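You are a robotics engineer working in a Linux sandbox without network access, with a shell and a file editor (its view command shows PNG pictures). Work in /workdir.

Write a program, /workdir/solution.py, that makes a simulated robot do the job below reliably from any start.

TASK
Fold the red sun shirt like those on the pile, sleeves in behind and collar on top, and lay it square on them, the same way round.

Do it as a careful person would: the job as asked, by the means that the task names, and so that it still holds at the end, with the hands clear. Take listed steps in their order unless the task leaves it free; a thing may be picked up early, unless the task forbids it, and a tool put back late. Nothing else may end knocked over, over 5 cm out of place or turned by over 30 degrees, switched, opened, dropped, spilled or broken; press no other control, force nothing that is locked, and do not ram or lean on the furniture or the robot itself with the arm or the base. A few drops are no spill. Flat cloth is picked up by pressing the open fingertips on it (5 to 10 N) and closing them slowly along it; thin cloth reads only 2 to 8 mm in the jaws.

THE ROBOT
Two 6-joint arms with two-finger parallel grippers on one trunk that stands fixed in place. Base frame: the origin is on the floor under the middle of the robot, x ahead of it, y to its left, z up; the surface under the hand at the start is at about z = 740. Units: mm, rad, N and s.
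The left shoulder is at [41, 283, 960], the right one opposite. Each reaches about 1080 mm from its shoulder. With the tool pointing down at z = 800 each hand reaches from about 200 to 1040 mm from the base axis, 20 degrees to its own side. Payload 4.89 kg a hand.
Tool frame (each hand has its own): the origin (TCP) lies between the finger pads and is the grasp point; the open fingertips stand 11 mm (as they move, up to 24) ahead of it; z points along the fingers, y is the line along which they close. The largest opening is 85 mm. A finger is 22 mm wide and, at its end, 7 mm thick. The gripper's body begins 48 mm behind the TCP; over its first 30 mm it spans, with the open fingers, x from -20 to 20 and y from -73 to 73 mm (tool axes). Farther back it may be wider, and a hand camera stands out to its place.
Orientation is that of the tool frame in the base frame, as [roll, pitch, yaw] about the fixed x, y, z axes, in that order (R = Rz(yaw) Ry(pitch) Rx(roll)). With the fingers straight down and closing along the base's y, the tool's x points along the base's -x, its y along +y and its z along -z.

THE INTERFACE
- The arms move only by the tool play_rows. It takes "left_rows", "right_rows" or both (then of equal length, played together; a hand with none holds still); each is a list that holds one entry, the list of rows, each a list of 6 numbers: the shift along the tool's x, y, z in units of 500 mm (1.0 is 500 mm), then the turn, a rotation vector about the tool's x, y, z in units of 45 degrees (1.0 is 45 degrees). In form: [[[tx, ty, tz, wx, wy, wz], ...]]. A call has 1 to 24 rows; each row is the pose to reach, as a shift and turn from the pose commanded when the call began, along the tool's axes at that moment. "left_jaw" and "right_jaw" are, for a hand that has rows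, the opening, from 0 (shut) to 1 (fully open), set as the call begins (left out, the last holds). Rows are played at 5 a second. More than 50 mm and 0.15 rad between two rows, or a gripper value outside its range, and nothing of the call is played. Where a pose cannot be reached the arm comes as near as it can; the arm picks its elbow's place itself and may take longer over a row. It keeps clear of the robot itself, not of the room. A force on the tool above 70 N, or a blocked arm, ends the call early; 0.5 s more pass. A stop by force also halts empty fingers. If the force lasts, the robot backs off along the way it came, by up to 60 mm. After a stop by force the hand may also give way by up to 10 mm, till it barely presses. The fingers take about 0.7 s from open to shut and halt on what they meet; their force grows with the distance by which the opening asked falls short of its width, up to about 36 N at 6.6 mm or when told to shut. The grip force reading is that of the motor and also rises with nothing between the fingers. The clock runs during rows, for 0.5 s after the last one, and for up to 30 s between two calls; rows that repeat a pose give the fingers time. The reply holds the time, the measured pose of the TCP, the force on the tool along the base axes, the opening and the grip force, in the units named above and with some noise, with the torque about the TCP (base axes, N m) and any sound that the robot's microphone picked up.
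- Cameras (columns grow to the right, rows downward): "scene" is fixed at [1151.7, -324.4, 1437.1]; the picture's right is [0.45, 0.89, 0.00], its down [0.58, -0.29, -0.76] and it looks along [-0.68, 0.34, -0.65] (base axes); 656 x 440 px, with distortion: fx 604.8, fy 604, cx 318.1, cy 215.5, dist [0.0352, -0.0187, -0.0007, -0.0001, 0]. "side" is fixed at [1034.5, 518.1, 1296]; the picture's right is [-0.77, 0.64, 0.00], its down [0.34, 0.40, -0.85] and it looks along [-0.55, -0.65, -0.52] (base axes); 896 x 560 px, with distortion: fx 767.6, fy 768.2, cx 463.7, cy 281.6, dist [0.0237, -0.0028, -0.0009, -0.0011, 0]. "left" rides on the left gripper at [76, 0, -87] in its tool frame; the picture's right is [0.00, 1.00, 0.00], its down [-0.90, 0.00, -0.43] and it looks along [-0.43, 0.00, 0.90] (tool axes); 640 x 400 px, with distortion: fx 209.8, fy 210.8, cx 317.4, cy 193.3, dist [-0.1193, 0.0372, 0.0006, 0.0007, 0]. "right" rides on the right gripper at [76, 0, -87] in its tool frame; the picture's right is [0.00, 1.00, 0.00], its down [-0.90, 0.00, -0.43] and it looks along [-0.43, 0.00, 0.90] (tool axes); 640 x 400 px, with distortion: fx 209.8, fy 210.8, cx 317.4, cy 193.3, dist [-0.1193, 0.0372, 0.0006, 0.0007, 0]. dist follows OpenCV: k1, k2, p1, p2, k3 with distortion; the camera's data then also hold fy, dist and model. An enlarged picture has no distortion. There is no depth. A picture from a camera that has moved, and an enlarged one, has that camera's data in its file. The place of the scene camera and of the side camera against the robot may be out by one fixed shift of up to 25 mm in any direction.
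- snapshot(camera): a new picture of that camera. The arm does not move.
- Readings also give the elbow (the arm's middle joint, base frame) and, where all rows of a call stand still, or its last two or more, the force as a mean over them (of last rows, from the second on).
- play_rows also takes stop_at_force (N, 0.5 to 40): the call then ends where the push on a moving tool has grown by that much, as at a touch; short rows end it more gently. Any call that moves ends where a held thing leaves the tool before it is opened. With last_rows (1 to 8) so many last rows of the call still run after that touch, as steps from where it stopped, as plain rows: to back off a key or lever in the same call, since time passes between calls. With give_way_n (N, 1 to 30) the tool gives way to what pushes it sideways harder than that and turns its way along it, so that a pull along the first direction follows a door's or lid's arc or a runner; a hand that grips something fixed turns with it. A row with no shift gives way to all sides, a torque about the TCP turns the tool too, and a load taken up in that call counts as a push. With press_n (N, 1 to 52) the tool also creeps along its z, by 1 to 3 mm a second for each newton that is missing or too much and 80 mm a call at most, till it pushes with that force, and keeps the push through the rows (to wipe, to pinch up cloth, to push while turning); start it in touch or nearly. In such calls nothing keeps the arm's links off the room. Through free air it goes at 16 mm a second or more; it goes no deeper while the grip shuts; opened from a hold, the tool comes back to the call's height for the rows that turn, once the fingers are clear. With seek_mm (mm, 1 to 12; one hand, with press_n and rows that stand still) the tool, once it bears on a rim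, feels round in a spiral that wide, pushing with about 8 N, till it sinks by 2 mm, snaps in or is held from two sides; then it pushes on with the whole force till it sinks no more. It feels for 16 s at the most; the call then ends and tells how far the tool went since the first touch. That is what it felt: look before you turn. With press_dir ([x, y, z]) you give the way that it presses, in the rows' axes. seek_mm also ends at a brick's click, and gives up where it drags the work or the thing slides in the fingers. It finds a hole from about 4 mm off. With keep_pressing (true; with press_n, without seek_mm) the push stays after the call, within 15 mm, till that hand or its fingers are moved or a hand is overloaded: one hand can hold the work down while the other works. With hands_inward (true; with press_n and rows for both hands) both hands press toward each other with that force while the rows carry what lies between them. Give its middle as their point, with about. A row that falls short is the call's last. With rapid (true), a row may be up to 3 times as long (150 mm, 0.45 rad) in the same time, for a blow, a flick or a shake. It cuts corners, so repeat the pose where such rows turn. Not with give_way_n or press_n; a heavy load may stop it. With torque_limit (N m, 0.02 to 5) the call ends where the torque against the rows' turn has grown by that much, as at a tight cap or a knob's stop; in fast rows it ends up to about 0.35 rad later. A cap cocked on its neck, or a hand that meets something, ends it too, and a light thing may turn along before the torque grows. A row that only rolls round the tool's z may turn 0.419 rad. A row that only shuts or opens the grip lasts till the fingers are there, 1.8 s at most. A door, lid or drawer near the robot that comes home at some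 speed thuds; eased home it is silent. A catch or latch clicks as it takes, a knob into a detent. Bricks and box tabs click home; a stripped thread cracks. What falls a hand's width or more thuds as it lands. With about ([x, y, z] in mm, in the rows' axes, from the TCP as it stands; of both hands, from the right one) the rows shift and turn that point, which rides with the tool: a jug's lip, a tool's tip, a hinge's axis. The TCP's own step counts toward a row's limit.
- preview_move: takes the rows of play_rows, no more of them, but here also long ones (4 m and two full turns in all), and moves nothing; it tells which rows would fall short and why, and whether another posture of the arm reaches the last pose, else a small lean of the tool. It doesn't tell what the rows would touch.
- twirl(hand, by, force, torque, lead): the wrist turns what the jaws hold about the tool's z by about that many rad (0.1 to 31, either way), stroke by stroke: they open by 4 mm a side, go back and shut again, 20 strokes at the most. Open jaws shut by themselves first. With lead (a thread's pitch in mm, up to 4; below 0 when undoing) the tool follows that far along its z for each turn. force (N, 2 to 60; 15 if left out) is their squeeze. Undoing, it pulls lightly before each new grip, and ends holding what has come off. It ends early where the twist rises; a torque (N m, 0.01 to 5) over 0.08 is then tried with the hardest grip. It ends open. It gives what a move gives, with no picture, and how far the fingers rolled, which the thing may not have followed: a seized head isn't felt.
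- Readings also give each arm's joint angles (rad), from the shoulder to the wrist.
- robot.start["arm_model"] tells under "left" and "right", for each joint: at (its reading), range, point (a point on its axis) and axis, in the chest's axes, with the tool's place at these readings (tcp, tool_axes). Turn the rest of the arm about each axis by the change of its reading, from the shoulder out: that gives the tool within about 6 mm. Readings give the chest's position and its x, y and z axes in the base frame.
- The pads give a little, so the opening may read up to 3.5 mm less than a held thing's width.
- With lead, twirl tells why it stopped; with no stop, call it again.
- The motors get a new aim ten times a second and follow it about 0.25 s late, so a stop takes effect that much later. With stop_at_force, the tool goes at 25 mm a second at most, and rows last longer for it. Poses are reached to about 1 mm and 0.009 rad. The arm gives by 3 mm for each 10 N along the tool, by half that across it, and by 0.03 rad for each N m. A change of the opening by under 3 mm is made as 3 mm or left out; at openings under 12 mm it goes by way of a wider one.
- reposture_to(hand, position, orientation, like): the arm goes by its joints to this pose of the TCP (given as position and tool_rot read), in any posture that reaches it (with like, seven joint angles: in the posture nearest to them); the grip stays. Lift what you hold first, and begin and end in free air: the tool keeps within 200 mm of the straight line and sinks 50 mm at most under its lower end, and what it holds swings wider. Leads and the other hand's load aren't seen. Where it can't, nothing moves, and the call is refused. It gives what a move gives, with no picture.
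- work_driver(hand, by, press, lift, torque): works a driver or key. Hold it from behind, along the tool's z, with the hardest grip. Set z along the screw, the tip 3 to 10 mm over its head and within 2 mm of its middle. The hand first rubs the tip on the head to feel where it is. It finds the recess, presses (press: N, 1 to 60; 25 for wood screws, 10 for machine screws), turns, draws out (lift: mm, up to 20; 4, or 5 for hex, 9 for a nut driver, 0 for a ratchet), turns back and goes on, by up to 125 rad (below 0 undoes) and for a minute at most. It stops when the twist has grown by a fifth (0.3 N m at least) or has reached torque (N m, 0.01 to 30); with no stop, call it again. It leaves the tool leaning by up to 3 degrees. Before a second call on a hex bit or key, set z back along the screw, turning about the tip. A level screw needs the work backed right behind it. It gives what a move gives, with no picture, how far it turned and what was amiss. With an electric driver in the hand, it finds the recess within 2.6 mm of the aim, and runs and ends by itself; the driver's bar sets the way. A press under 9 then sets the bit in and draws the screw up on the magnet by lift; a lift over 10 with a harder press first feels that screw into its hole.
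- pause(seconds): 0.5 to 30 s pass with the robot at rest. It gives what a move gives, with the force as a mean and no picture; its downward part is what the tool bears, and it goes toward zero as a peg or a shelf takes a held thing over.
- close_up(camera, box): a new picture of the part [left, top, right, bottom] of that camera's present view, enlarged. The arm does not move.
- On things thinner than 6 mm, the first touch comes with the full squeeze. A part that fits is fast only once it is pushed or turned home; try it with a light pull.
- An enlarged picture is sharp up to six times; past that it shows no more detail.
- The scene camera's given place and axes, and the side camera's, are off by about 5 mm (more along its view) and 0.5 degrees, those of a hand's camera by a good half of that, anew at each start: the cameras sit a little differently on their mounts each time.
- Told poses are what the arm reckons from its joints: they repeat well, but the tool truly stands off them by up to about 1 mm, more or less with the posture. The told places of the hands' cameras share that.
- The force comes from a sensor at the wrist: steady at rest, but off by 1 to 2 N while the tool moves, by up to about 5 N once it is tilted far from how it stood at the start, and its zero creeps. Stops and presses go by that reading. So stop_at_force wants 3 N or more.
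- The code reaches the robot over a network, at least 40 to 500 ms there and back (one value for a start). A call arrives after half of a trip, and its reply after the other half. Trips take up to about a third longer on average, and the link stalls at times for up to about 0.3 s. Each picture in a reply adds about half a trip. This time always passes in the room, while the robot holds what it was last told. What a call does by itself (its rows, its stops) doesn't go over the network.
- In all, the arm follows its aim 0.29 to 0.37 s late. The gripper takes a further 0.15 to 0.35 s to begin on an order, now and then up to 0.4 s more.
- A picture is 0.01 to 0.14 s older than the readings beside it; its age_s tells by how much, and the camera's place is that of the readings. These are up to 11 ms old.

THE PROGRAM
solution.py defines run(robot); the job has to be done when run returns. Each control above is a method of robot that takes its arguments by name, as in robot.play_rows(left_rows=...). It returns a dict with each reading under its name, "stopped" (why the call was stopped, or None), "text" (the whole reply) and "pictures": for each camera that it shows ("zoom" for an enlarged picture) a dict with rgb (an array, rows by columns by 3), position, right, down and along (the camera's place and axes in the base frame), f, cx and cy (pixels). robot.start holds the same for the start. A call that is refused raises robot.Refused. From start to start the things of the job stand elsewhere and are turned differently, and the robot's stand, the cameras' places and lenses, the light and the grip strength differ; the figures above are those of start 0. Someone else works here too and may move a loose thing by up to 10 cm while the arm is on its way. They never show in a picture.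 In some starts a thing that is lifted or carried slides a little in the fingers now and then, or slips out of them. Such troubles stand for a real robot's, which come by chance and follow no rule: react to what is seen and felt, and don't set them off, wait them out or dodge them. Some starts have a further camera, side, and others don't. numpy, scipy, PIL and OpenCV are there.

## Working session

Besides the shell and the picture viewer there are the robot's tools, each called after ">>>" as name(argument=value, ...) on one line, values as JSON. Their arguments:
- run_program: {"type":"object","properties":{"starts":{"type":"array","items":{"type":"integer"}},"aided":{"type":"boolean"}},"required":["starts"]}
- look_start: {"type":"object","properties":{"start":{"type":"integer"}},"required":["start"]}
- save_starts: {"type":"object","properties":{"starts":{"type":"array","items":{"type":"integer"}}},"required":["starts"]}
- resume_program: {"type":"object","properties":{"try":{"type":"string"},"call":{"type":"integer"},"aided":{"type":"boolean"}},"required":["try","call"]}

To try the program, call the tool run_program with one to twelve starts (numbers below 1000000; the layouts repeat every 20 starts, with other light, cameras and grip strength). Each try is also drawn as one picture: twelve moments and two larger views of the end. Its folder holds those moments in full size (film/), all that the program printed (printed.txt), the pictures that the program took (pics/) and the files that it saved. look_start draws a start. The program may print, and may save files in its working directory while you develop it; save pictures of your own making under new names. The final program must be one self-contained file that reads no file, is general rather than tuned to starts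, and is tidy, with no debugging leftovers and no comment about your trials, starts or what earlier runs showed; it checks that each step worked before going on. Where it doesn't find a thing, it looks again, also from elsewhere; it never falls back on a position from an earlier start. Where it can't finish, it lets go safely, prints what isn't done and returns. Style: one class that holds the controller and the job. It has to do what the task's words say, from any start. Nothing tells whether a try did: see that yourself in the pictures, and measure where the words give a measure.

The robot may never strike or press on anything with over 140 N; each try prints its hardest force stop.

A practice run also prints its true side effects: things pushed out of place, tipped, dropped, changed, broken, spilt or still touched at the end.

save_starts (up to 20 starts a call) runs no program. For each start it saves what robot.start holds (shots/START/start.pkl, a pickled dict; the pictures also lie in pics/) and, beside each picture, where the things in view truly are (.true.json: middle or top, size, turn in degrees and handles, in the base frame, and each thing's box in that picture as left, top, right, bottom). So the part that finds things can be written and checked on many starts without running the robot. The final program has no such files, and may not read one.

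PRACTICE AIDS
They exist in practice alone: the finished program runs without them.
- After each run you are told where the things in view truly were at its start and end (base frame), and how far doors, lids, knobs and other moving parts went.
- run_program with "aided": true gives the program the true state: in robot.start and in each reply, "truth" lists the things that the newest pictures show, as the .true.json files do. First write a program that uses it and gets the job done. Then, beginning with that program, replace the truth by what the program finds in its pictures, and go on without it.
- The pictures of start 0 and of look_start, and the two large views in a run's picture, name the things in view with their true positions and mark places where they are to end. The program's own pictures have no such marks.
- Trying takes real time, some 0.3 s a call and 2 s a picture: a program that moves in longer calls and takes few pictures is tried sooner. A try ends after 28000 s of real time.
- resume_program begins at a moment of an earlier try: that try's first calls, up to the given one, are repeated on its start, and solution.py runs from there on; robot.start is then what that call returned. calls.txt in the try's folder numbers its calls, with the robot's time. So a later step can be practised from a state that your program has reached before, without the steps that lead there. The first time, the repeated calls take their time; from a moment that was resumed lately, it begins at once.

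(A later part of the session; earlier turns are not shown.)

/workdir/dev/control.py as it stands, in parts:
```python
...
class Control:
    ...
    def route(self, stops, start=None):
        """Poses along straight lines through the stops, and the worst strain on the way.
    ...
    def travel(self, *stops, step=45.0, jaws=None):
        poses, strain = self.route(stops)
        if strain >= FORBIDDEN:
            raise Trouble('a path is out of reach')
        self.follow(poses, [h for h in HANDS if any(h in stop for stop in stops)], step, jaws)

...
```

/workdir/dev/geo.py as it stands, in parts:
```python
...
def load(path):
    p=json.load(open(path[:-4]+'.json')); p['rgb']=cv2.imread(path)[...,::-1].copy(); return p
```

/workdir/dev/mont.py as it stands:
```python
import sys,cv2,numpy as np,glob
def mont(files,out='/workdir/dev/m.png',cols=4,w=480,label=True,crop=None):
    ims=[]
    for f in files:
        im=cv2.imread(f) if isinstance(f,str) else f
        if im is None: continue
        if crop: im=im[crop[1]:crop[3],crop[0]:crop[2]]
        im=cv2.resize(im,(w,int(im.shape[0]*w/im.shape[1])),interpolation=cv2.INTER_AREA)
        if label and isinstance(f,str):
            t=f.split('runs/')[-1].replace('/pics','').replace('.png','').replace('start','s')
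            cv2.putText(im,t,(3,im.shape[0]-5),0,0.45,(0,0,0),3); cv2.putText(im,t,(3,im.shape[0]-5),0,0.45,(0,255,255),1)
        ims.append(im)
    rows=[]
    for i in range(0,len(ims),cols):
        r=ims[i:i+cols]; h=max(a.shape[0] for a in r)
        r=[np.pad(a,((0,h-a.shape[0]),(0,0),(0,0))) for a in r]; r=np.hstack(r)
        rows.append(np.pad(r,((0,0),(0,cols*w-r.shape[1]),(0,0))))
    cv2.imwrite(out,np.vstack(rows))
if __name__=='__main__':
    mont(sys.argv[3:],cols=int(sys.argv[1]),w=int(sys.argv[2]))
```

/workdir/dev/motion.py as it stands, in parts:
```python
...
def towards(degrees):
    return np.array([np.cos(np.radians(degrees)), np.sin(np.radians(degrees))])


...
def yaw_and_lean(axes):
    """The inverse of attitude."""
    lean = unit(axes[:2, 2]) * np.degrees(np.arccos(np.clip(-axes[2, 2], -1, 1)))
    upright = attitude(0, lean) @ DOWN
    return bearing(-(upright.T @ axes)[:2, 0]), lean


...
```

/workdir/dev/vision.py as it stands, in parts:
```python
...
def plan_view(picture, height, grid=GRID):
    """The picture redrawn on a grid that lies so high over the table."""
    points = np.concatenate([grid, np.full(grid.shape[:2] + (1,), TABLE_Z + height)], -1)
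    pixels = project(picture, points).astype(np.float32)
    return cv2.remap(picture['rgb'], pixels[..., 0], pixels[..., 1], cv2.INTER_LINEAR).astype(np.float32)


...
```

>>> run_program(starts=[0,1,2,3,4,5,6,7,8,9,10,11], aided=true)

```text
start 0: the program ran to its end; ended at 206 s after 83 calls; force stops 0; side effects: none; picture: runs/016_start0/film.png
truly, at the start (base frame, mm): red sun shirt middle [822.0, 9.0, 766.0], its own corners (two of the hem, then the upper outer ends) [[840.0, 1.0, 741.0], [806.0, 60.0, 741.0], [784.0, 96.0, 745.0], [888.0, -64.0, 741.0]], the middle of its top edge [822.0, 124.0, 741.0], 24% lying open; folded sun shirt middle [832.0, -353.0, 771.0], turned -72.0 degrees; folded sun shirt middle [845.0, -353.0, 750.0], turned -74.0 degrees
truly, at the end (base frame, mm): red sun shirt middle [744.0, 132.0, 746.0], its own corners (two of the hem, then the upper outer ends) [[952.0, 251.0, 743.0], [914.0, -42.0, 742.0], [652.0, -92.0, 752.0], [702.0, 337.0, 758.0]], the middle of its top edge [747.0, 141.0, 746.0], 70% lying open; folded sun shirt middle [832.0, -353.0, 771.0], turned -72.0 degrees; folded sun shirt middle [845.0, -353.0, 750.0], turned -74.0 degrees

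start 1: the program ran to its end; ended at 226 s after 93 calls; force stops 0; side effects: none; picture: runs/016_start1/film.png
truly, at the start (base frame, mm): red sun shirt middle [822.0, 9.0, 766.0], its own corners (two of the hem, then the upper outer ends) [[840.0, 1.0, 741.0], [806.0, 60.0, 741.0], [784.0, 96.0, 745.0], [888.0, -64.0, 741.0]], the middle of its top edge [822.0, 124.0, 741.0], 24% lying open; folded sun shirt middle [831.0, -305.0, 771.0], turned -92.0 degrees; folded sun shirt middle [842.0, -315.0, 750.0], turned -94.0 degrees
truly, at the end (base frame, mm): red sun shirt middle [822.0, 117.0, 747.0], its own corners (two of the hem, then the upper outer ends) [[678.0, -18.0, 758.0], [700.0, 260.0, 759.0], [957.0, 258.0, 757.0], [885.0, -104.0, 748.0]], the middle of its top edge [1018.0, 107.0, 742.0], 78% lying open; folded sun shirt middle [831.0, -305.0, 771.0], turned -92.0 degrees; folded sun shirt middle [842.0, -315.0, 750.0], turned -94.0 degrees

start 2: the program ran to its end; ended at 157 s after 60 calls; force stops 0; side effects: shirt is still touched; picture: runs/016_start2/film.png
truly, at the start (base frame, mm): red sun shirt middle [822.0, 9.0, 766.0], its own corners (two of the hem, then the upper outer ends) [[840.0, 1.0, 741.0], [806.0, 60.0, 741.0], [784.0, 96.0, 745.0], [888.0, -64.0, 741.0]], the middle of its top edge [822.0, 124.0, 741.0], 24% lying open
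truly, at the end (base frame, mm): red sun shirt middle [859.0, 123.0, 746.0], its own corners (two of the hem, then the upper outer ends) [[705.0, -21.0, 760.0], [687.0, 272.0, 764.0], [963.0, 342.0, 753.0], [983.0, -67.0, 765.0]], the middle of its top edge [1053.0, 110.0, 745.0], 83% lying open; folded sun shirt middle [881.0, -309.0, 771.0], turned -121.0 degrees; folded sun shirt middle [884.0, -316.0, 750.0], turned -124.0 degrees

start 3: the program ran to its end; ended at 195 s after 77 calls; force stops 0; side effects: shirt is still touched; picture: runs/016_start3/film.png
truly, at the start (base frame, mm): red sun shirt middle [822.0, 9.0, 766.0], its own corners (two of the hem, then the upper outer ends) [[840.0, 1.0, 741.0], [806.0, 60.0, 741.0], [784.0, 96.0, 745.0], [888.0, -64.0, 741.0]], the middle of its top edge [822.0, 124.0, 741.0], 24% lying open; folded sun shirt middle [871.0, -261.0, 771.0], turned -84.0 degrees; folded sun shirt middle [885.0, -264.0, 750.0], turned -87.0 degrees
truly, at the end (base frame, mm): red sun shirt middle [1069.0, 250.0, 993.0], its own corners (two of the hem, then the upper outer ends) [[1106.0, 197.0, 768.0], [1053.0, 197.0, 815.0], [1116.0, 290.0, 1096.0], [1102.0, 247.0, 937.0]], the middle of its top edge [1053.0, 297.0, 1171.0], 15% lying open

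start 4: the program ran to its end; ended at 213 s after 93 calls; force stops 0; side effects: none; picture: runs/016_start4/film.png
truly, at the start (base frame, mm): red sun shirt middle [822.0, 9.0, 766.0], its own corners (two of the hem, then the upper outer ends) [[840.0, 1.0, 741.0], [806.0, 60.0, 741.0], [784.0, 96.0, 745.0], [888.0, -64.0, 741.0]], the middle of its top edge [822.0, 124.0, 741.0], 24% lying open; folded sun shirt middle [816.0, -356.0, 771.0], turned -72.0 degrees; folded sun shirt middle [829.0, -356.0, 750.0], turned -74.0 degrees
truly, at the end (base frame, mm): red sun shirt middle [797.0, 91.0, 747.0], its own corners (two of the hem, then the upper outer ends) [[884.0, 286.0, 742.0], [742.0, 269.0, 746.0], [667.0, -59.0, 746.0], [1019.0, 80.0, 750.0]], the middle of its top edge [818.0, -73.0, 742.0], 79% lying open; folded sun shirt middle [816.0, -356.0, 771.0], turned -72.0 degrees; folded sun shirt middle [829.0, -356.0, 750.0], turned -74.0 degrees

start 5: the program ran to its end; ended at 234 s after 93 calls; force stops 0; side effects: none; picture: runs/016_start5/film.png
truly, at the start (base frame, mm): red sun shirt middle [822.0, 9.0, 766.0], its own corners (two of the hem, then the upper outer ends) [[840.0, 1.0, 741.0], [806.0, 60.0, 741.0], [784.0, 96.0, 745.0], [888.0, -64.0, 741.0]], the middle of its top edge [822.0, 124.0, 741.0], 24% lying open; folded sun shirt middle [857.0, -288.0, 771.0], turned -102.0 degrees; folded sun shirt middle [865.0, -301.0, 750.0], turned -105.0 degrees
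truly, at the end (base frame, mm): red sun shirt middle [890.0, 413.0, 756.0], its own corners (two of the hem, then the upper outer ends) [[927.0, 352.0, 742.0], [1013.0, 427.0, 743.0], [1054.0, 436.0, 769.0], [741.0, 426.0, 768.0]], the middle of its top edge [821.0, 478.0, 758.0], 32% lying open; folded sun shirt middle [857.0, -288.0, 771.0], turned -102.0 degrees; folded sun shirt middle [865.0, -301.0, 750.0], turned -105.0 degrees

start 6: the program ran to its end; ended at 229 s after 83 calls; force stops 0; side effects: none; picture: runs/016_start6/film.png
truly, at the start (base frame, mm): red sun shirt middle [822.0, 9.0, 766.0], its own corners (two of the hem, then the upper outer ends) [[840.0, 1.0, 741.0], [806.0, 60.0, 741.0], [784.0, 96.0, 745.0], [888.0, -64.0, 741.0]], the middle of its top edge [822.0, 124.0, 741.0], 24% lying open; folded sun shirt middle [859.0, -299.0, 771.0], turned -83.0 degrees; folded sun shirt middle [873.0, -301.0, 750.0], turned -86.0 degrees
truly, at the end (base frame, mm): red sun shirt middle [701.0, 146.0, 754.0], its own corners (two of the hem, then the upper outer ends) [[771.0, 14.0, 742.0], [711.0, -76.0, 742.0], [821.0, 154.0, 744.0], [708.0, 210.0, 776.0]], the middle of its top edge [704.0, 344.0, 757.0], 43% lying open; folded sun shirt middle [859.0, -299.0, 771.0], turned -83.0 degrees; folded sun shirt middle [873.0, -301.0, 750.0], turned -86.0 degrees

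start 7: the program ran to its end; ended at 214 s after 93 calls; force stops 0; side effects: none; picture: runs/016_start7/film.png
truly, at the start (base frame, mm): red sun shirt middle [822.0, 9.0, 766.0], its own corners (two of the hem, then the upper outer ends) [[840.0, 1.0, 741.0], [806.0, 60.0, 741.0], [784.0, 96.0, 745.0], [888.0, -64.0, 741.0]], the middle of its top edge [822.0, 124.0, 741.0], 24% lying open; folded sun shirt middle [822.0, -335.0, 771.0], turned -102.0 degrees; folded sun shirt middle [830.0, -348.0, 750.0], turned -105.0 degrees
truly, at the end (base frame, mm): red sun shirt middle [757.0, 77.0, 746.0], its own corners (two of the hem, then the upper outer ends) [[689.0, 340.0, 742.0], [928.0, 211.0, 758.0], [895.0, -100.0, 746.0], [790.0, 53.0, 752.0]], the middle of its top edge [639.0, -101.0, 746.0], 73% lying open; folded sun shirt middle [822.0, -335.0, 771.0], turned -102.0 degrees; folded sun shirt middle [830.0, -348.0, 750.0], turned -105.0 degrees

start 8: the program ran to its end; ended at 18 s after 7 calls; force stops 0; side effects: none; picture: runs/016_start8/film.png
truly, at the start (base frame, mm): red sun shirt middle [822.0, 9.0, 766.0], its own corners (two of the hem, then the upper outer ends) [[840.0, 1.0, 741.0], [806.0, 60.0, 741.0], [784.0, 96.0, 745.0], [888.0, -64.0, 741.0]], the middle of its top edge [822.0, 124.0, 741.0], 24% lying open; folded sun shirt middle [810.0, -255.0, 771.0], turned -63.0 degrees; folded sun shirt middle [823.0, -261.0, 750.0], turned -65.0 degrees
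truly, at the end (base frame, mm): red sun shirt middle [822.0, 10.0, 764.0], its own corners (two of the hem, then the upper outer ends) [[840.0, 1.0, 741.0], [805.0, 59.0, 741.0], [785.0, 96.0, 744.0], [888.0, -64.0, 741.0]], the middle of its top edge [822.0, 133.0, 742.0], 24% lying open; folded sun shirt middle [810.0, -255.0, 771.0], turned -63.0 degrees; folded sun shirt middle [823.0, -261.0, 750.0], turned -65.0 degrees

start 9: the program ran to its end; ended at 199 s after 83 calls; force stops 0; side effects: none; picture: runs/016_start9/film.png
truly, at the start (base frame, mm): red sun shirt middle [822.0, 9.0, 766.0], its own corners (two of the hem, then the upper outer ends) [[840.0, 1.0, 741.0], [806.0, 60.0, 741.0], [784.0, 96.0, 745.0], [888.0, -64.0, 741.0]], the middle of its top edge [822.0, 124.0, 741.0], 24% lying open; folded sun shirt middle [842.0, -252.0, 771.0], turned -75.0 degrees; folded sun shirt middle [855.0, -251.0, 750.0], turned -78.0 degrees
truly, at the end (base frame, mm): red sun shirt middle [832.0, 97.0, 745.0], its own corners (two of the hem, then the upper outer ends) [[669.0, -36.0, 765.0], [690.0, 261.0, 759.0], [972.0, 313.0, 748.0], [925.0, -139.0, 748.0]], the middle of its top edge [1024.0, 71.0, 745.0], 85% lying open; folded sun shirt middle [842.0, -252.0, 771.0], turned -75.0 degrees; folded sun shirt middle [855.0, -251.0, 750.0], turned -78.0 degrees

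start 10: the program ran to its end; ended at 237 s after 93 calls; force stops 0; side effects: none; picture: runs/016_start10/film.png
truly, at the start (base frame, mm): red sun shirt middle [822.0, 9.0, 766.0], its own corners (two of the hem, then the upper outer ends) [[840.0, 1.0, 741.0], [806.0, 60.0, 741.0], [784.0, 96.0, 745.0], [888.0, -64.0, 741.0]], the middle of its top edge [822.0, 124.0, 741.0], 24% lying open; folded sun shirt middle [907.0, -271.0, 771.0], turned -97.0 degrees; folded sun shirt middle [916.0, -287.0, 750.0], turned -100.0 degrees
truly, at the end (base frame, mm): red sun shirt middle [829.0, 119.0, 747.0], its own corners (two of the hem, then the upper outer ends) [[694.0, 245.0, 749.0], [669.0, -8.0, 759.0], [923.0, -105.0, 741.0], [908.0, 283.0, 741.0]], the middle of its top edge [1009.0, 125.0, 742.0], 76% lying open; folded sun shirt middle [907.0, -271.0, 771.0], turned -97.0 degrees; folded sun shirt middle [916.0, -287.0, 750.0], turned -100.0 degrees

start 11: the program ran to its end; ended at 218 s after 93 calls; force stops 0; side effects: none; picture: runs/016_start11/film.png
truly, at the start (base frame, mm): red sun shirt middle [822.0, 9.0, 766.0], its own corners (two of the hem, then the upper outer ends) [[840.0, 1.0, 741.0], [806.0, 60.0, 741.0], [784.0, 96.0, 745.0], [888.0, -64.0, 741.0]], the middle of its top edge [822.0, 124.0, 741.0], 24% lying open; folded sun shirt middle [846.0, -310.0, 771.0], turned -64.0 degrees; folded sun shirt middle [859.0, -315.0, 750.0], turned -67.0 degrees
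truly, at the end (base frame, mm): red sun shirt middle [836.0, 98.0, 746.0], its own corners (two of the hem, then the upper outer ends) [[692.0, 256.0, 764.0], [671.0, -24.0, 757.0], [870.0, -115.0, 746.0], [992.0, 236.0, 758.0]], the middle of its top edge [1023.0, 79.0, 742.0], 81% lying open; folded sun shirt middle [846.0, -310.0, 771.0], turned -64.0 degrees; folded sun shirt middle [859.0, -315.0, 750.0], turned -67.0 degrees
```

```bash
cd /workdir; for r in runs/016_*; do echo $r $(tail -1 $r/calls.txt); grep -A6 "Traceback" $r/log.txt | tail -3; grep "Trouble\|Error" $r/log.txt; grep "taut\|touch" $r/log.txt | cut -c1-42 | tr '\n' ' '; echo; done
```

```text
runs/016_start0 83 206.1 s close_up
taut 446.54416179418405 [4.3, 2.3] [[0.3,  touch down x 1060 y 90 taut 281.81246995617295 [4.3, 2.3] [[-0.1, touch down x 1060 y 90 taut 455.1326933235546 [3.5, 2.3] [[0.3, - touch down x 1060 y 90 taut 295.1047263543139 [3.1, 2.3] [[0.5, - touch down x 1060 y 90 taut 448.97449190897106 [4.7, 2.0] [[0.1,  touch down x 1060 y 90 
runs/016_start1 93 226.0 s close_up
taut 526.4373147066716 [3.6, 1.6] [[-0.5,  touch down x 1060 y 99.2186573533358 taut 318.0989487234831 [2.3, 1.6] [[-0.2,  touch down x 1060 y 90 taut 282.1083619873582 [2.3, 4.9] [[-0.4,  touch down x 1060 y 90 taut 459.3944122611559 [2.3, 2.3] [[0.0, - touch down x 1060 y 90 taut 277.4811342779279 [3.6, 2.3] [[0.0, - touch down x 1060 y 90 
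runs/016_start10 93 236.6 s close_up
taut 454.95507841197497 [3.3, 3.3] [[-1.0, touch down x 1060 y 101.47753920598748 taut 437.8259017921445 [1.5, 1.9] [[-0.4,  touch down x 1060 y 92.91295089607226 taut 465.6690388485189 [3.3, 3.0] [[-1.0,  touch down x 1060 y 106.83451942425944 taut 326.7982404399339 [3.7, 1.5] [[0.0, - touch down x 1060 y 90 taut 259.76670233224024 [2.2, 3.0] [[0.4,  touch down x 1060 y 90 
runs/016_start11 93 218.4 s close_up
taut 515.4181345091492 [2.5, 3.7] [[-0.6,  touch down x 1060 y 117.70906725457462 taut 333.359690050142 [2.8, 1.6] [[-0.3, - touch down x 1060 y 90 taut 274.139252300823 [2.8, 4.0] [[-0.4, - touch down x 1060 y 90 taut 471.1830235408309 [2.8, 2.5] [[-0.3,  touch down x 1060 y 95.59151177041545 taut 294.33046643812276 [2.8, 3.7] [[-0.2, touch down x 1060 y 90 
runs/016_start2 60 156.8 s play_rows
  File "/workdir/dev/blind.py", line 60, in go
    s.spread({'left':corner(ok['left'],towards(45)),'right':corner(ok['right'],towards(-55))},pts)
    ~~~~~~~~^^^^^^^^^^^^^^^^^^^^^^^^^^^^^^^^^^^^^^^^^^^^^^^^^^^^^^^^^^^^^^^^^^^^^^^^^^^^^^^^^^^^^^
    raise Trouble('a move ended early: %s' % (self.reply['stopped'] or 'it fell short'))
motion.Trouble: a move ended early: stopped in row 4 (right hand): the held thing left the tool; the commanded pose is now the measured one
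taut 461.0011595270964 [2.4, 3.6] [[-0.9,  touch down x 1060 y 92.50057976354819 taut 475.7227991680067 [2.4, 4.0] [[-1.3,  touch down x 1060 y 99.86139958400335 taut 306.9195042045995 [4.4, 0.8] [[-1.2,  touch down x 1060 y 90 
runs/016_start3 77 194.6 s play_rows
  File "/workdir/dev/blind.py", line 60, in go
    s.spread({'left':corner(ok['left'],towards(45)),'right':corner(ok['right'],towards(-55))},pts)
    ~~~~~~~~^^^^^^^^^^^^^^^^^^^^^^^^^^^^^^^^^^^^^^^^^^^^^^^^^^^^^^^^^^^^^^^^^^^^^^^^^^^^^^^^^^^^^^
    raise Trouble('a move ended early: %s' % (self.reply['stopped'] or 'it fell short'))
motion.Trouble: a move ended early: stopped in row 9 (right hand): the held thing left the tool; the commanded pose is now the measured one
taut 299.1169960792332 [3.1, 2.0] [[0.2, - touch down x 1060 y 90 taut 345.442092039907 [3.9, 2.3] [[0.9, -2 touch down x 1060 y 90 taut 372.84752350139763 [3.5, 2.3] [[1.3,  touch down x 1060 y 90 taut 355.7062340115369 [1.6, 3.5] [[0.6, - touch down x 1060 y 90 taut 405.206745466454 [3.1, 1.6] [[1.5, -1 touch down x 1060 y 90 
runs/016_start4 93 213.2 s close_up
taut 452.3010183786242 [2.3, 2.1] [[0.3, - touch down x 1060 y 90 taut 423.45909533692924 [2.3, 2.1] [[-0.2, touch down x 1060 y 90 taut 350.2318919649472 [2.1, 3.1] [[0.1, - touch down x 1060 y 90 taut 424.59709651173614 [2.1, 2.3] [[0.2,  touch down x 1060 y 90 taut 365.63123583057614 [2.1, 3.6] [[0.1,  touch down x 1060 y 90 
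runs/016_start5 93 234.4 s close_up
taut 469.7581302914467 [2.0, 1.7] [[0.0, - touch down x 1060 y 104.87906514572336 taut 372.7108268205065 [2.3, 2.3] [[0.4, - touch down x 1060 y 90 taut 347.6339905669045 [2.6, 3.3] [[0.3, - touch down x 1060 y 90 taut 386.9492139884568 [3.3, 0.7] [[0.5, 1 touch down x 1060 y 90 taut 538.0 [3.6, 0.0] [[0.5, 0.4, -0.1], [ touch down x 1060 y 139.0 
runs/016_start6 83 229.1 s close_up
taut 470.9689526378042 [3.1, 1.7] [[0.1, - touch down x 1060 y 90 taut 489.47890793415604 [1.9, 2.9] [[-0.2, touch down x 1060 y 92.73945396707802 taut 488.08435862009645 [3.1, 1.9] [[0.4,  touch down x 1060 y 92.04217931004823 taut 494.55792001747517 [3.1, 1.7] [[0.1,  touch down x 1060 y 95.27896000873758 taut 464.0493336553487 [2.9, 1.9] [[-0.2,  touch down x 1060 y 90 
runs/016_start7 93 214.1 s close_up
taut 461.16116741158635 [2.2, 3.7] [[0.5,  touch down x 1060 y 90 taut 456.77199547732044 [4.1, 1.9] [[-0.2, touch down x 1060 y 90 taut 348.6974246426036 [2.2, 2.2] [[-0.3,  touch down x 1060 y 90 taut 366.2045773021328 [4.8, 3.0] [[-0.6,  touch down x 1060 y 90 taut 422.8106210571451 [2.2, 1.9] [[-0.5,  touch down x 1060 y 90 
runs/016_start8 7 17.8 s play_rows
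  File "/workdir/dev/blind.py", line 51, in go
    s.strip(corner(pts,towards(startno()*30%360*0.75-45)))
    ~~~~~~~^^^^^^^^^^^^^^^^^^^^^^^^^^^^^^^^^^^^^^^^^^^^^^^
    raise Trouble('a move ended early: %s' % (self.reply['stopped'] or 'it fell short'))
motion.Trouble: a move ended early: stopped in row 4 (left hand): the held thing left the tool; the commanded pose is now the measured one

runs/016_start9 83 198.8 s close_up
taut 430.3996625204913 [4.1, 2.4] [[-0.2,  touch down x 1060 y 127.19983126024565 taut 208.4157381518757 [4.1, 2.4] [[0.0, - touch down x 1060 y 90 taut 206.85008154705864 [3.2, 2.7] [[-0.1, touch down x 1060 y 90 taut 332.6994195843379 [2.7, 3.2] [[-0.2,  touch down x 1060 y 90 taut 291.5032367963676 [2.4, 3.2] [[-0.3,  touch down x 1060 y 90 
```

```bash
cd /workdir; cat > dev/sheet.py <<'EOF'
import sys,glob,cv2,numpy as np
run=sys.argv[1]; starts=sys.argv[2].split(','); w=int(sys.argv[3]) if len(sys.argv)>3 else 330; skip=int(sys.argv[4]) if len(sys.argv)>4 else 0; n=int(sys.argv[5]) if len(sys.argv)>5 else 99
rows=[]
for k in starts:
    ims=[]
    for f in sorted(glob.glob('/workdir/runs/%s_start%s/[0-9]*.png'%(run,k)))[skip:skip+n]:
        im=cv2.imread(f)
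        if im.shape[:2]==(600,860): im=im[40:570,100:820]
        im=cv2.resize(im,(w,int(w*530/720)),interpolation=cv2.INTER_AREA)
        cv2.putText(im,k+' '+f.split('/')[-1][:-4],(3,12),0,0.42,(0,255,255),1); ims.append(im)
    if ims: rows.append(np.hstack(ims))
W=max(r.shape[1] for r in rows)
cv2.imwrite('/workdir/dev/m.png',np.vstack([np.pad(r,((0,2),(0,W-r.shape[1]),(0,0))) for r in rows]))
EOF
python3 dev/sheet.py 016 0,1,2,3,4,5 285 1
```

```text
(no output)
```

View /workdir/dev/m.png

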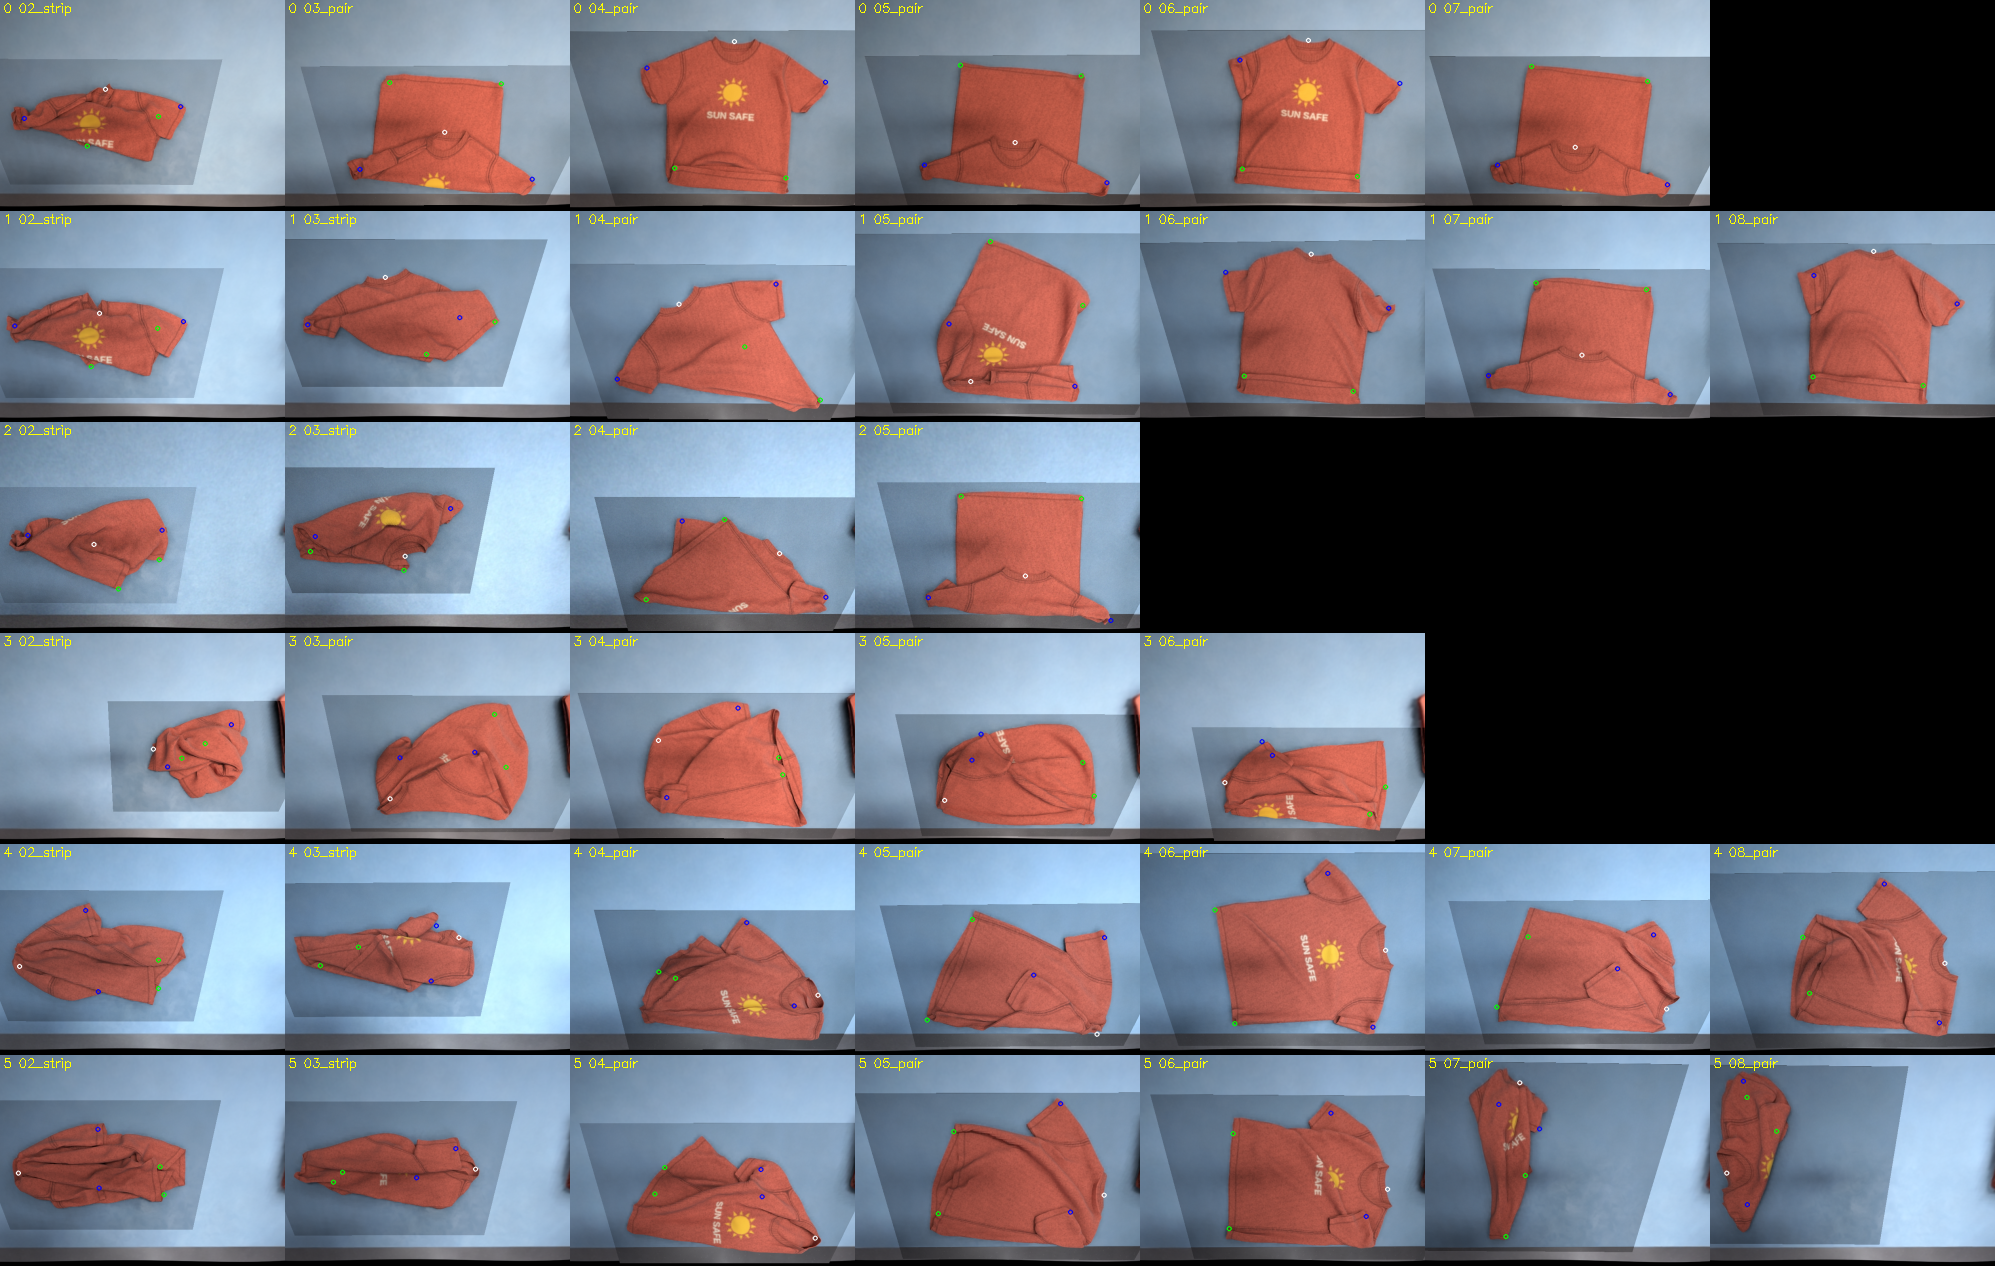

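```bash
cd /workdir; python3 dev/sheet.py 016 6,7,9,10,11 285 1
```

```text
(no output)
```

View /workdir/dev/m.png

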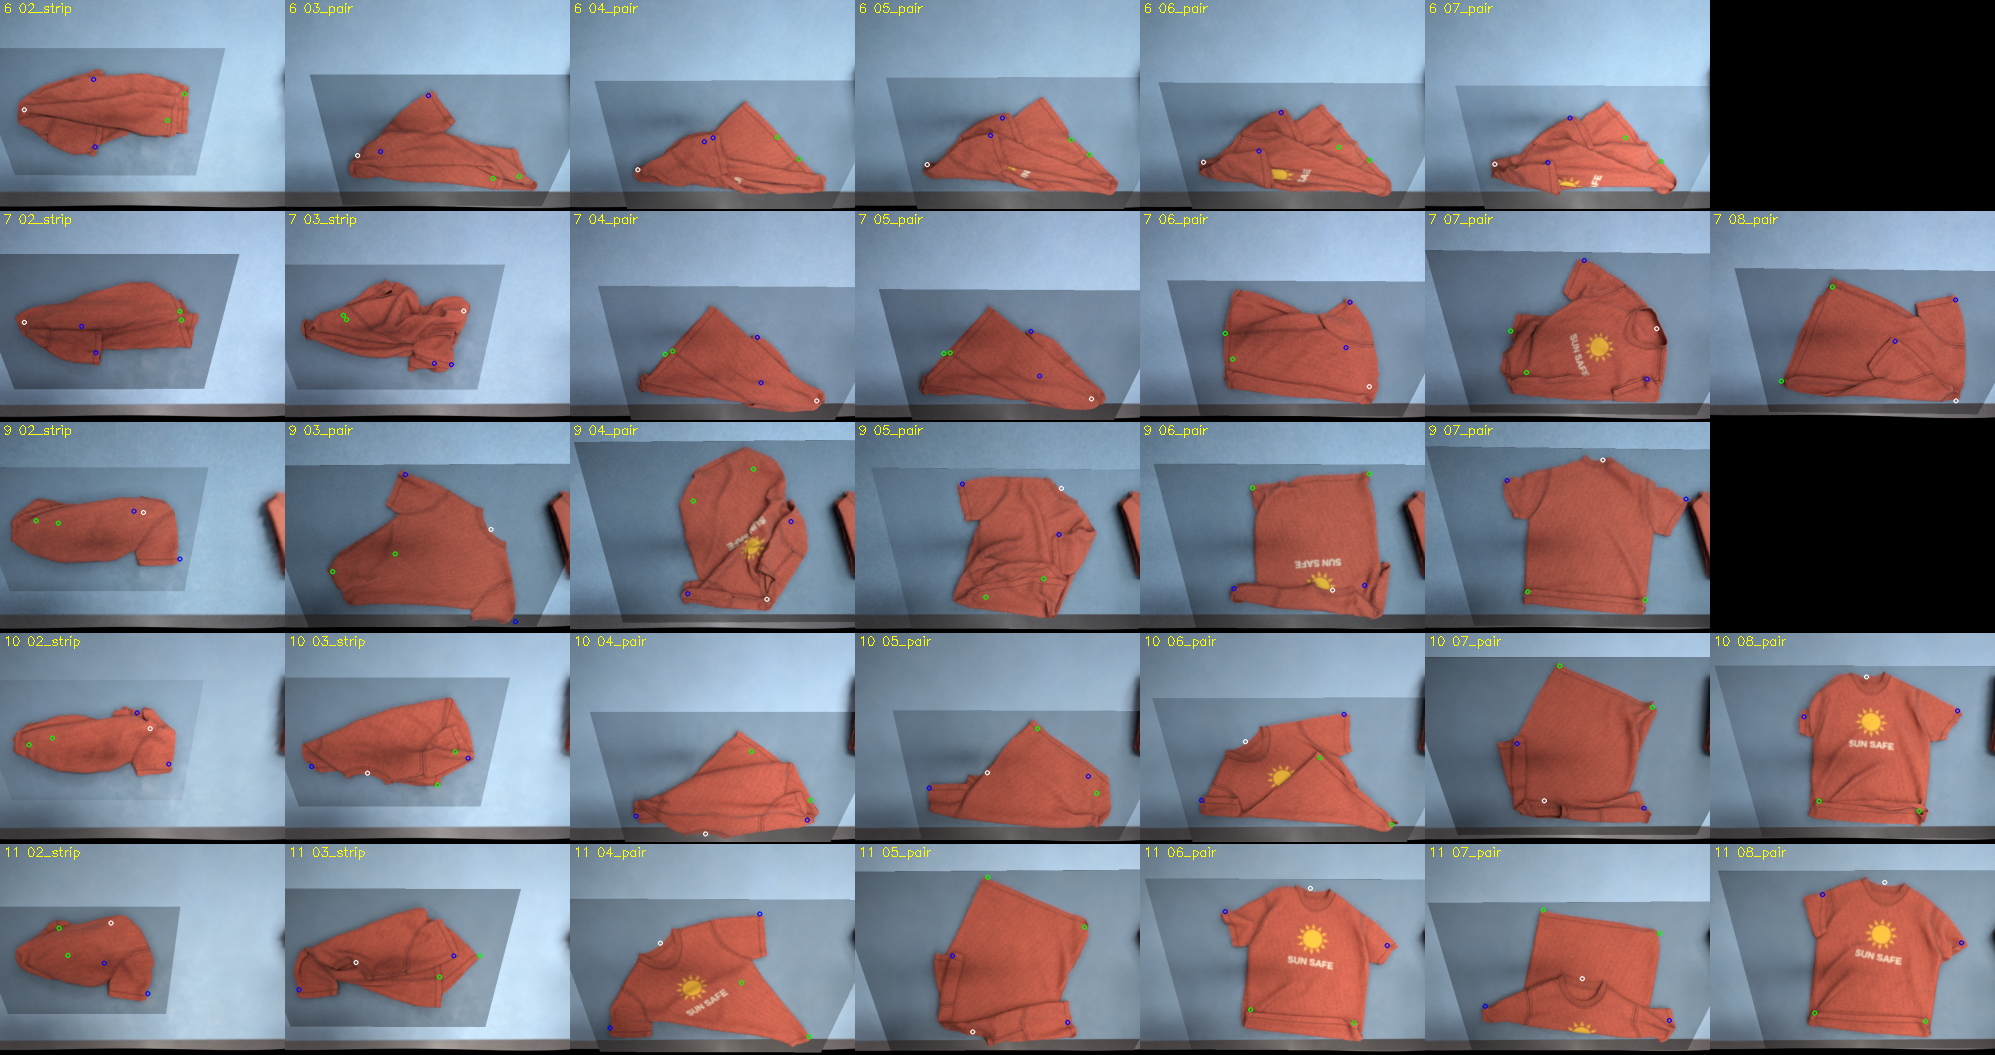

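```bash
cd /workdir
cat > dev/t4.py <<'EOF'
from vision import *
import pickle,sys
from mont import mont
ims=[]
for k,n in [(1,2),(4,5),(6,2),(2,4),(10,6),(1,7)]:
    s=pickle.load(open('/workdir/runs/016_start%d/st%02d.pkl'%(k,n),'rb'))
    g=np.stack(np.meshgrid(np.arange(1060,600,-1.),np.arange(500,-160,-1.),indexing='ij'),-1)
    print(s['z']['f'],s['z']['rgb'].shape)
    ims.append(plan_view(s['z'],5,g).astype('u1')[...,::-1])
mont(ims,cols=3,w=660)
EOF
cd dev; python3 t4.py
```

```text
540.4 (397, 640, 3)
461.9 (397, 640, 3)
584.2 (397, 640, 3)
459.0 (397, 640, 3)
439.3 (397, 640, 3)
443.7 (397, 640, 3)
```

View /workdir/dev/m.png

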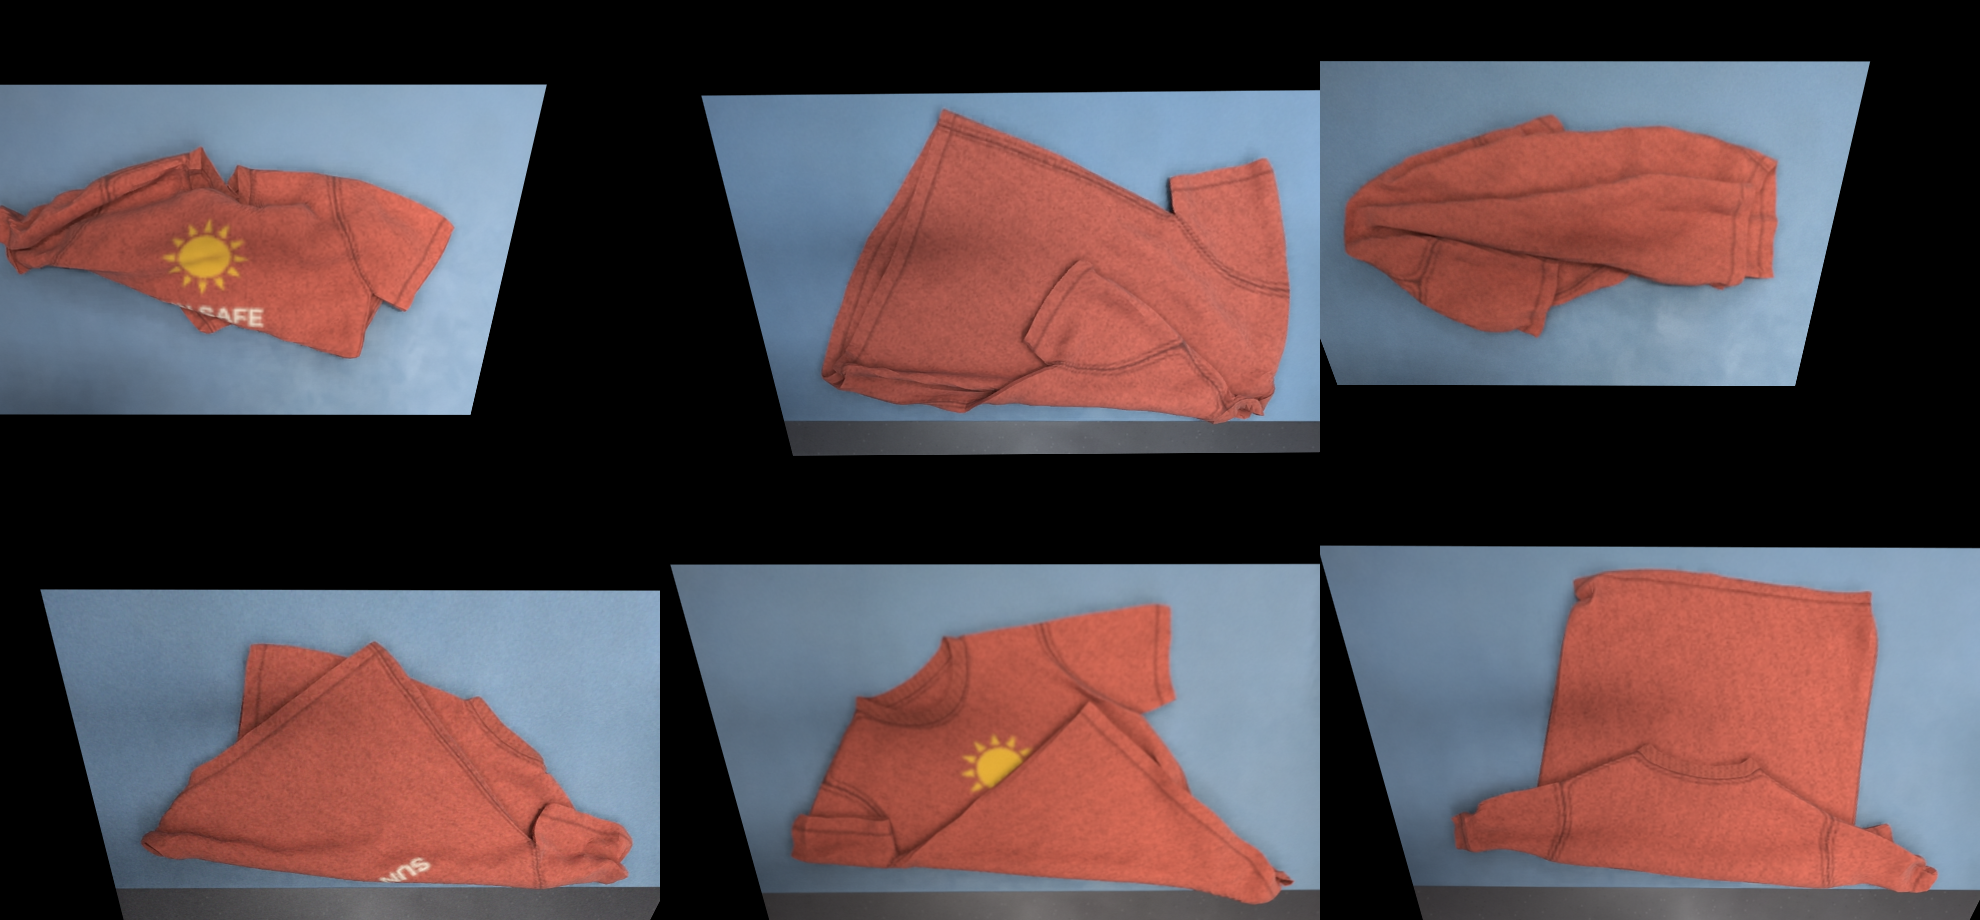

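```bash
cd /workdir; grep close_up runs/016_start0/calls.txt; cat > dev/t5.py <<'EOF'
from t3b import *
f=F()
def pr(mid,h,ang,half=147):
    u=towards(ang+90)*half; mid=np.array(mid,float)
    return {'left':(at(mid+u,h),ang),'right':(at(mid-u,h),ang)}
f.travel(pr([800,100],450,0))
for y in (40,70,100,130):
  for ang in (0,-5):
    for h in (450,410):
      best=None
      for x in range(1040,1180,10):
        p,w=f.route([pr([x,y],h,ang)])
        if w<FORBIDDEN: best=x,round(w),[yaw_and_lean(p[-1][k][1])[1].round().tolist() for k in HANDS]
      print(y,ang,h,best)
print('swap')
for ang in (-70,-80,-90,-100):
  for x in (820,850,880):
    best=None
    for y in range(250,520,20):
        p,w=f.route([pr([830,150],450,ang),pr([x,y],440,ang),pr([x,-20],20,ang)])
        if w<FORBIDDEN: best=y,round(w),[yaw_and_lean(p[-1][k][1])[1].round().tolist() for k in HANDS]
    print(ang,x,best)
EOF
cat > dev/t3b.py <<'EOF'
from blind import *
class F(Blind):
    quiet=True
    def __init__(s):
        class R: start=pickle.load(open('/workdir/shots/0/start.pkl','rb'))
        s.n=0; Control.__init__(s,R); s.pile_y=-200
    def play(s,rows,jaws=None,**how):
        if how.get('stop_at_force')==3: rows=rows[:2]
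        for h in rows[-1]: s.pose[h]=rows[-1][h]
        if not s.quiet: print(len(rows),[(h[0],(s.pose[h][0]-[0,0,740]).round().tolist(),round(s.yaw(h)),yaw_and_lean(s.pose[h][1])[1].round().tolist()) for h in rows[-1]])
        return True
EOF
cd dev; python3 t5.py
```

```text
3 2.5 s close_up
13 29.7 s close_up
27 62.9 s close_up
41 98.4 s close_up
55 137.8 s close_up
69 169.2 s close_up
83 206.1 s close_up
40 0 450 (1090, 415, [[68.0, -15.0], [77.0, 23.0]])
40 0 410 (1100, 473, [[68.0, -15.0], [77.0, 23.0]])
40 -5 450 (1100, 725, [[78.0, -17.0], [77.0, 23.0]])
40 -5 410 (1100, 537, [[68.0, -15.0], [67.0, 20.0]])
70 0 450 (1080, 470, [[59.0, -12.0], [76.0, 26.0]])
70 0 410 (1090, 472, [[59.0, -12.0], [76.0, 25.0]])
70 -5 450 (1090, 441, [[69.0, -13.0], [76.0, 26.0]])
70 -5 410 (1100, 477, [[69.0, -13.0], [76.0, 25.0]])
100 0 450 (1070, 375, [[59.0, -10.0], [75.0, 28.0]])
100 0 410 (1080, 437, [[59.0, -10.0], [75.0, 27.0]])
100 -5 450 (1080, 287, [[69.0, -12.0], [75.0, 28.0]])
100 -5 410 (1090, 549, [[59.0, -10.0], [75.0, 28.0]])
130 0 450 (1060, 588, [[49.0, -7.0], [74.0, 30.0]])
130 0 410 (1070, 6116, [[50.0, -7.0], [74.0, 30.0]])
130 -5 450 (1070, 356, [[59.0, -8.0], [74.0, 30.0]])
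130 -5 410 (1080, 395, [[59.0, -8.0], [74.0, 30.0]])
swap
-70 820 (510, 323, [[18.0, -8.0], [0.0, 0.0]])
-70 850 (490, 382, [[23.0, -10.0], [0.0, 0.0]])
-70 880 (470, 6669, [[32.0, -13.0], [0.0, 0.0]])
-80 820 (490, 326, [[23.0, -10.0], [0.0, 0.0]])
-80 850 (470, 379, [[27.0, -12.0], [0.0, 0.0]])
-80 880 (450, 513, [[33.0, -25.0], [0.0, 0.0]])
-90 820 (470, 454, [[25.0, -18.0], [4.0, 3.0]])
-90 850 (450, 9462, [[30.0, -19.0], [15.0, 4.0]])
-90 880 (410, 308, [[46.0, -21.0], [28.0, 22.0]])
-100 820 (430, 318, [[22.0, -23.0], [11.0, 2.0]])
-100 850 (410, 372, [[34.0, -22.0], [32.0, 15.0]])
-100 880 (390, 530, [[41.0, -31.0], [27.0, 23.0]])
```

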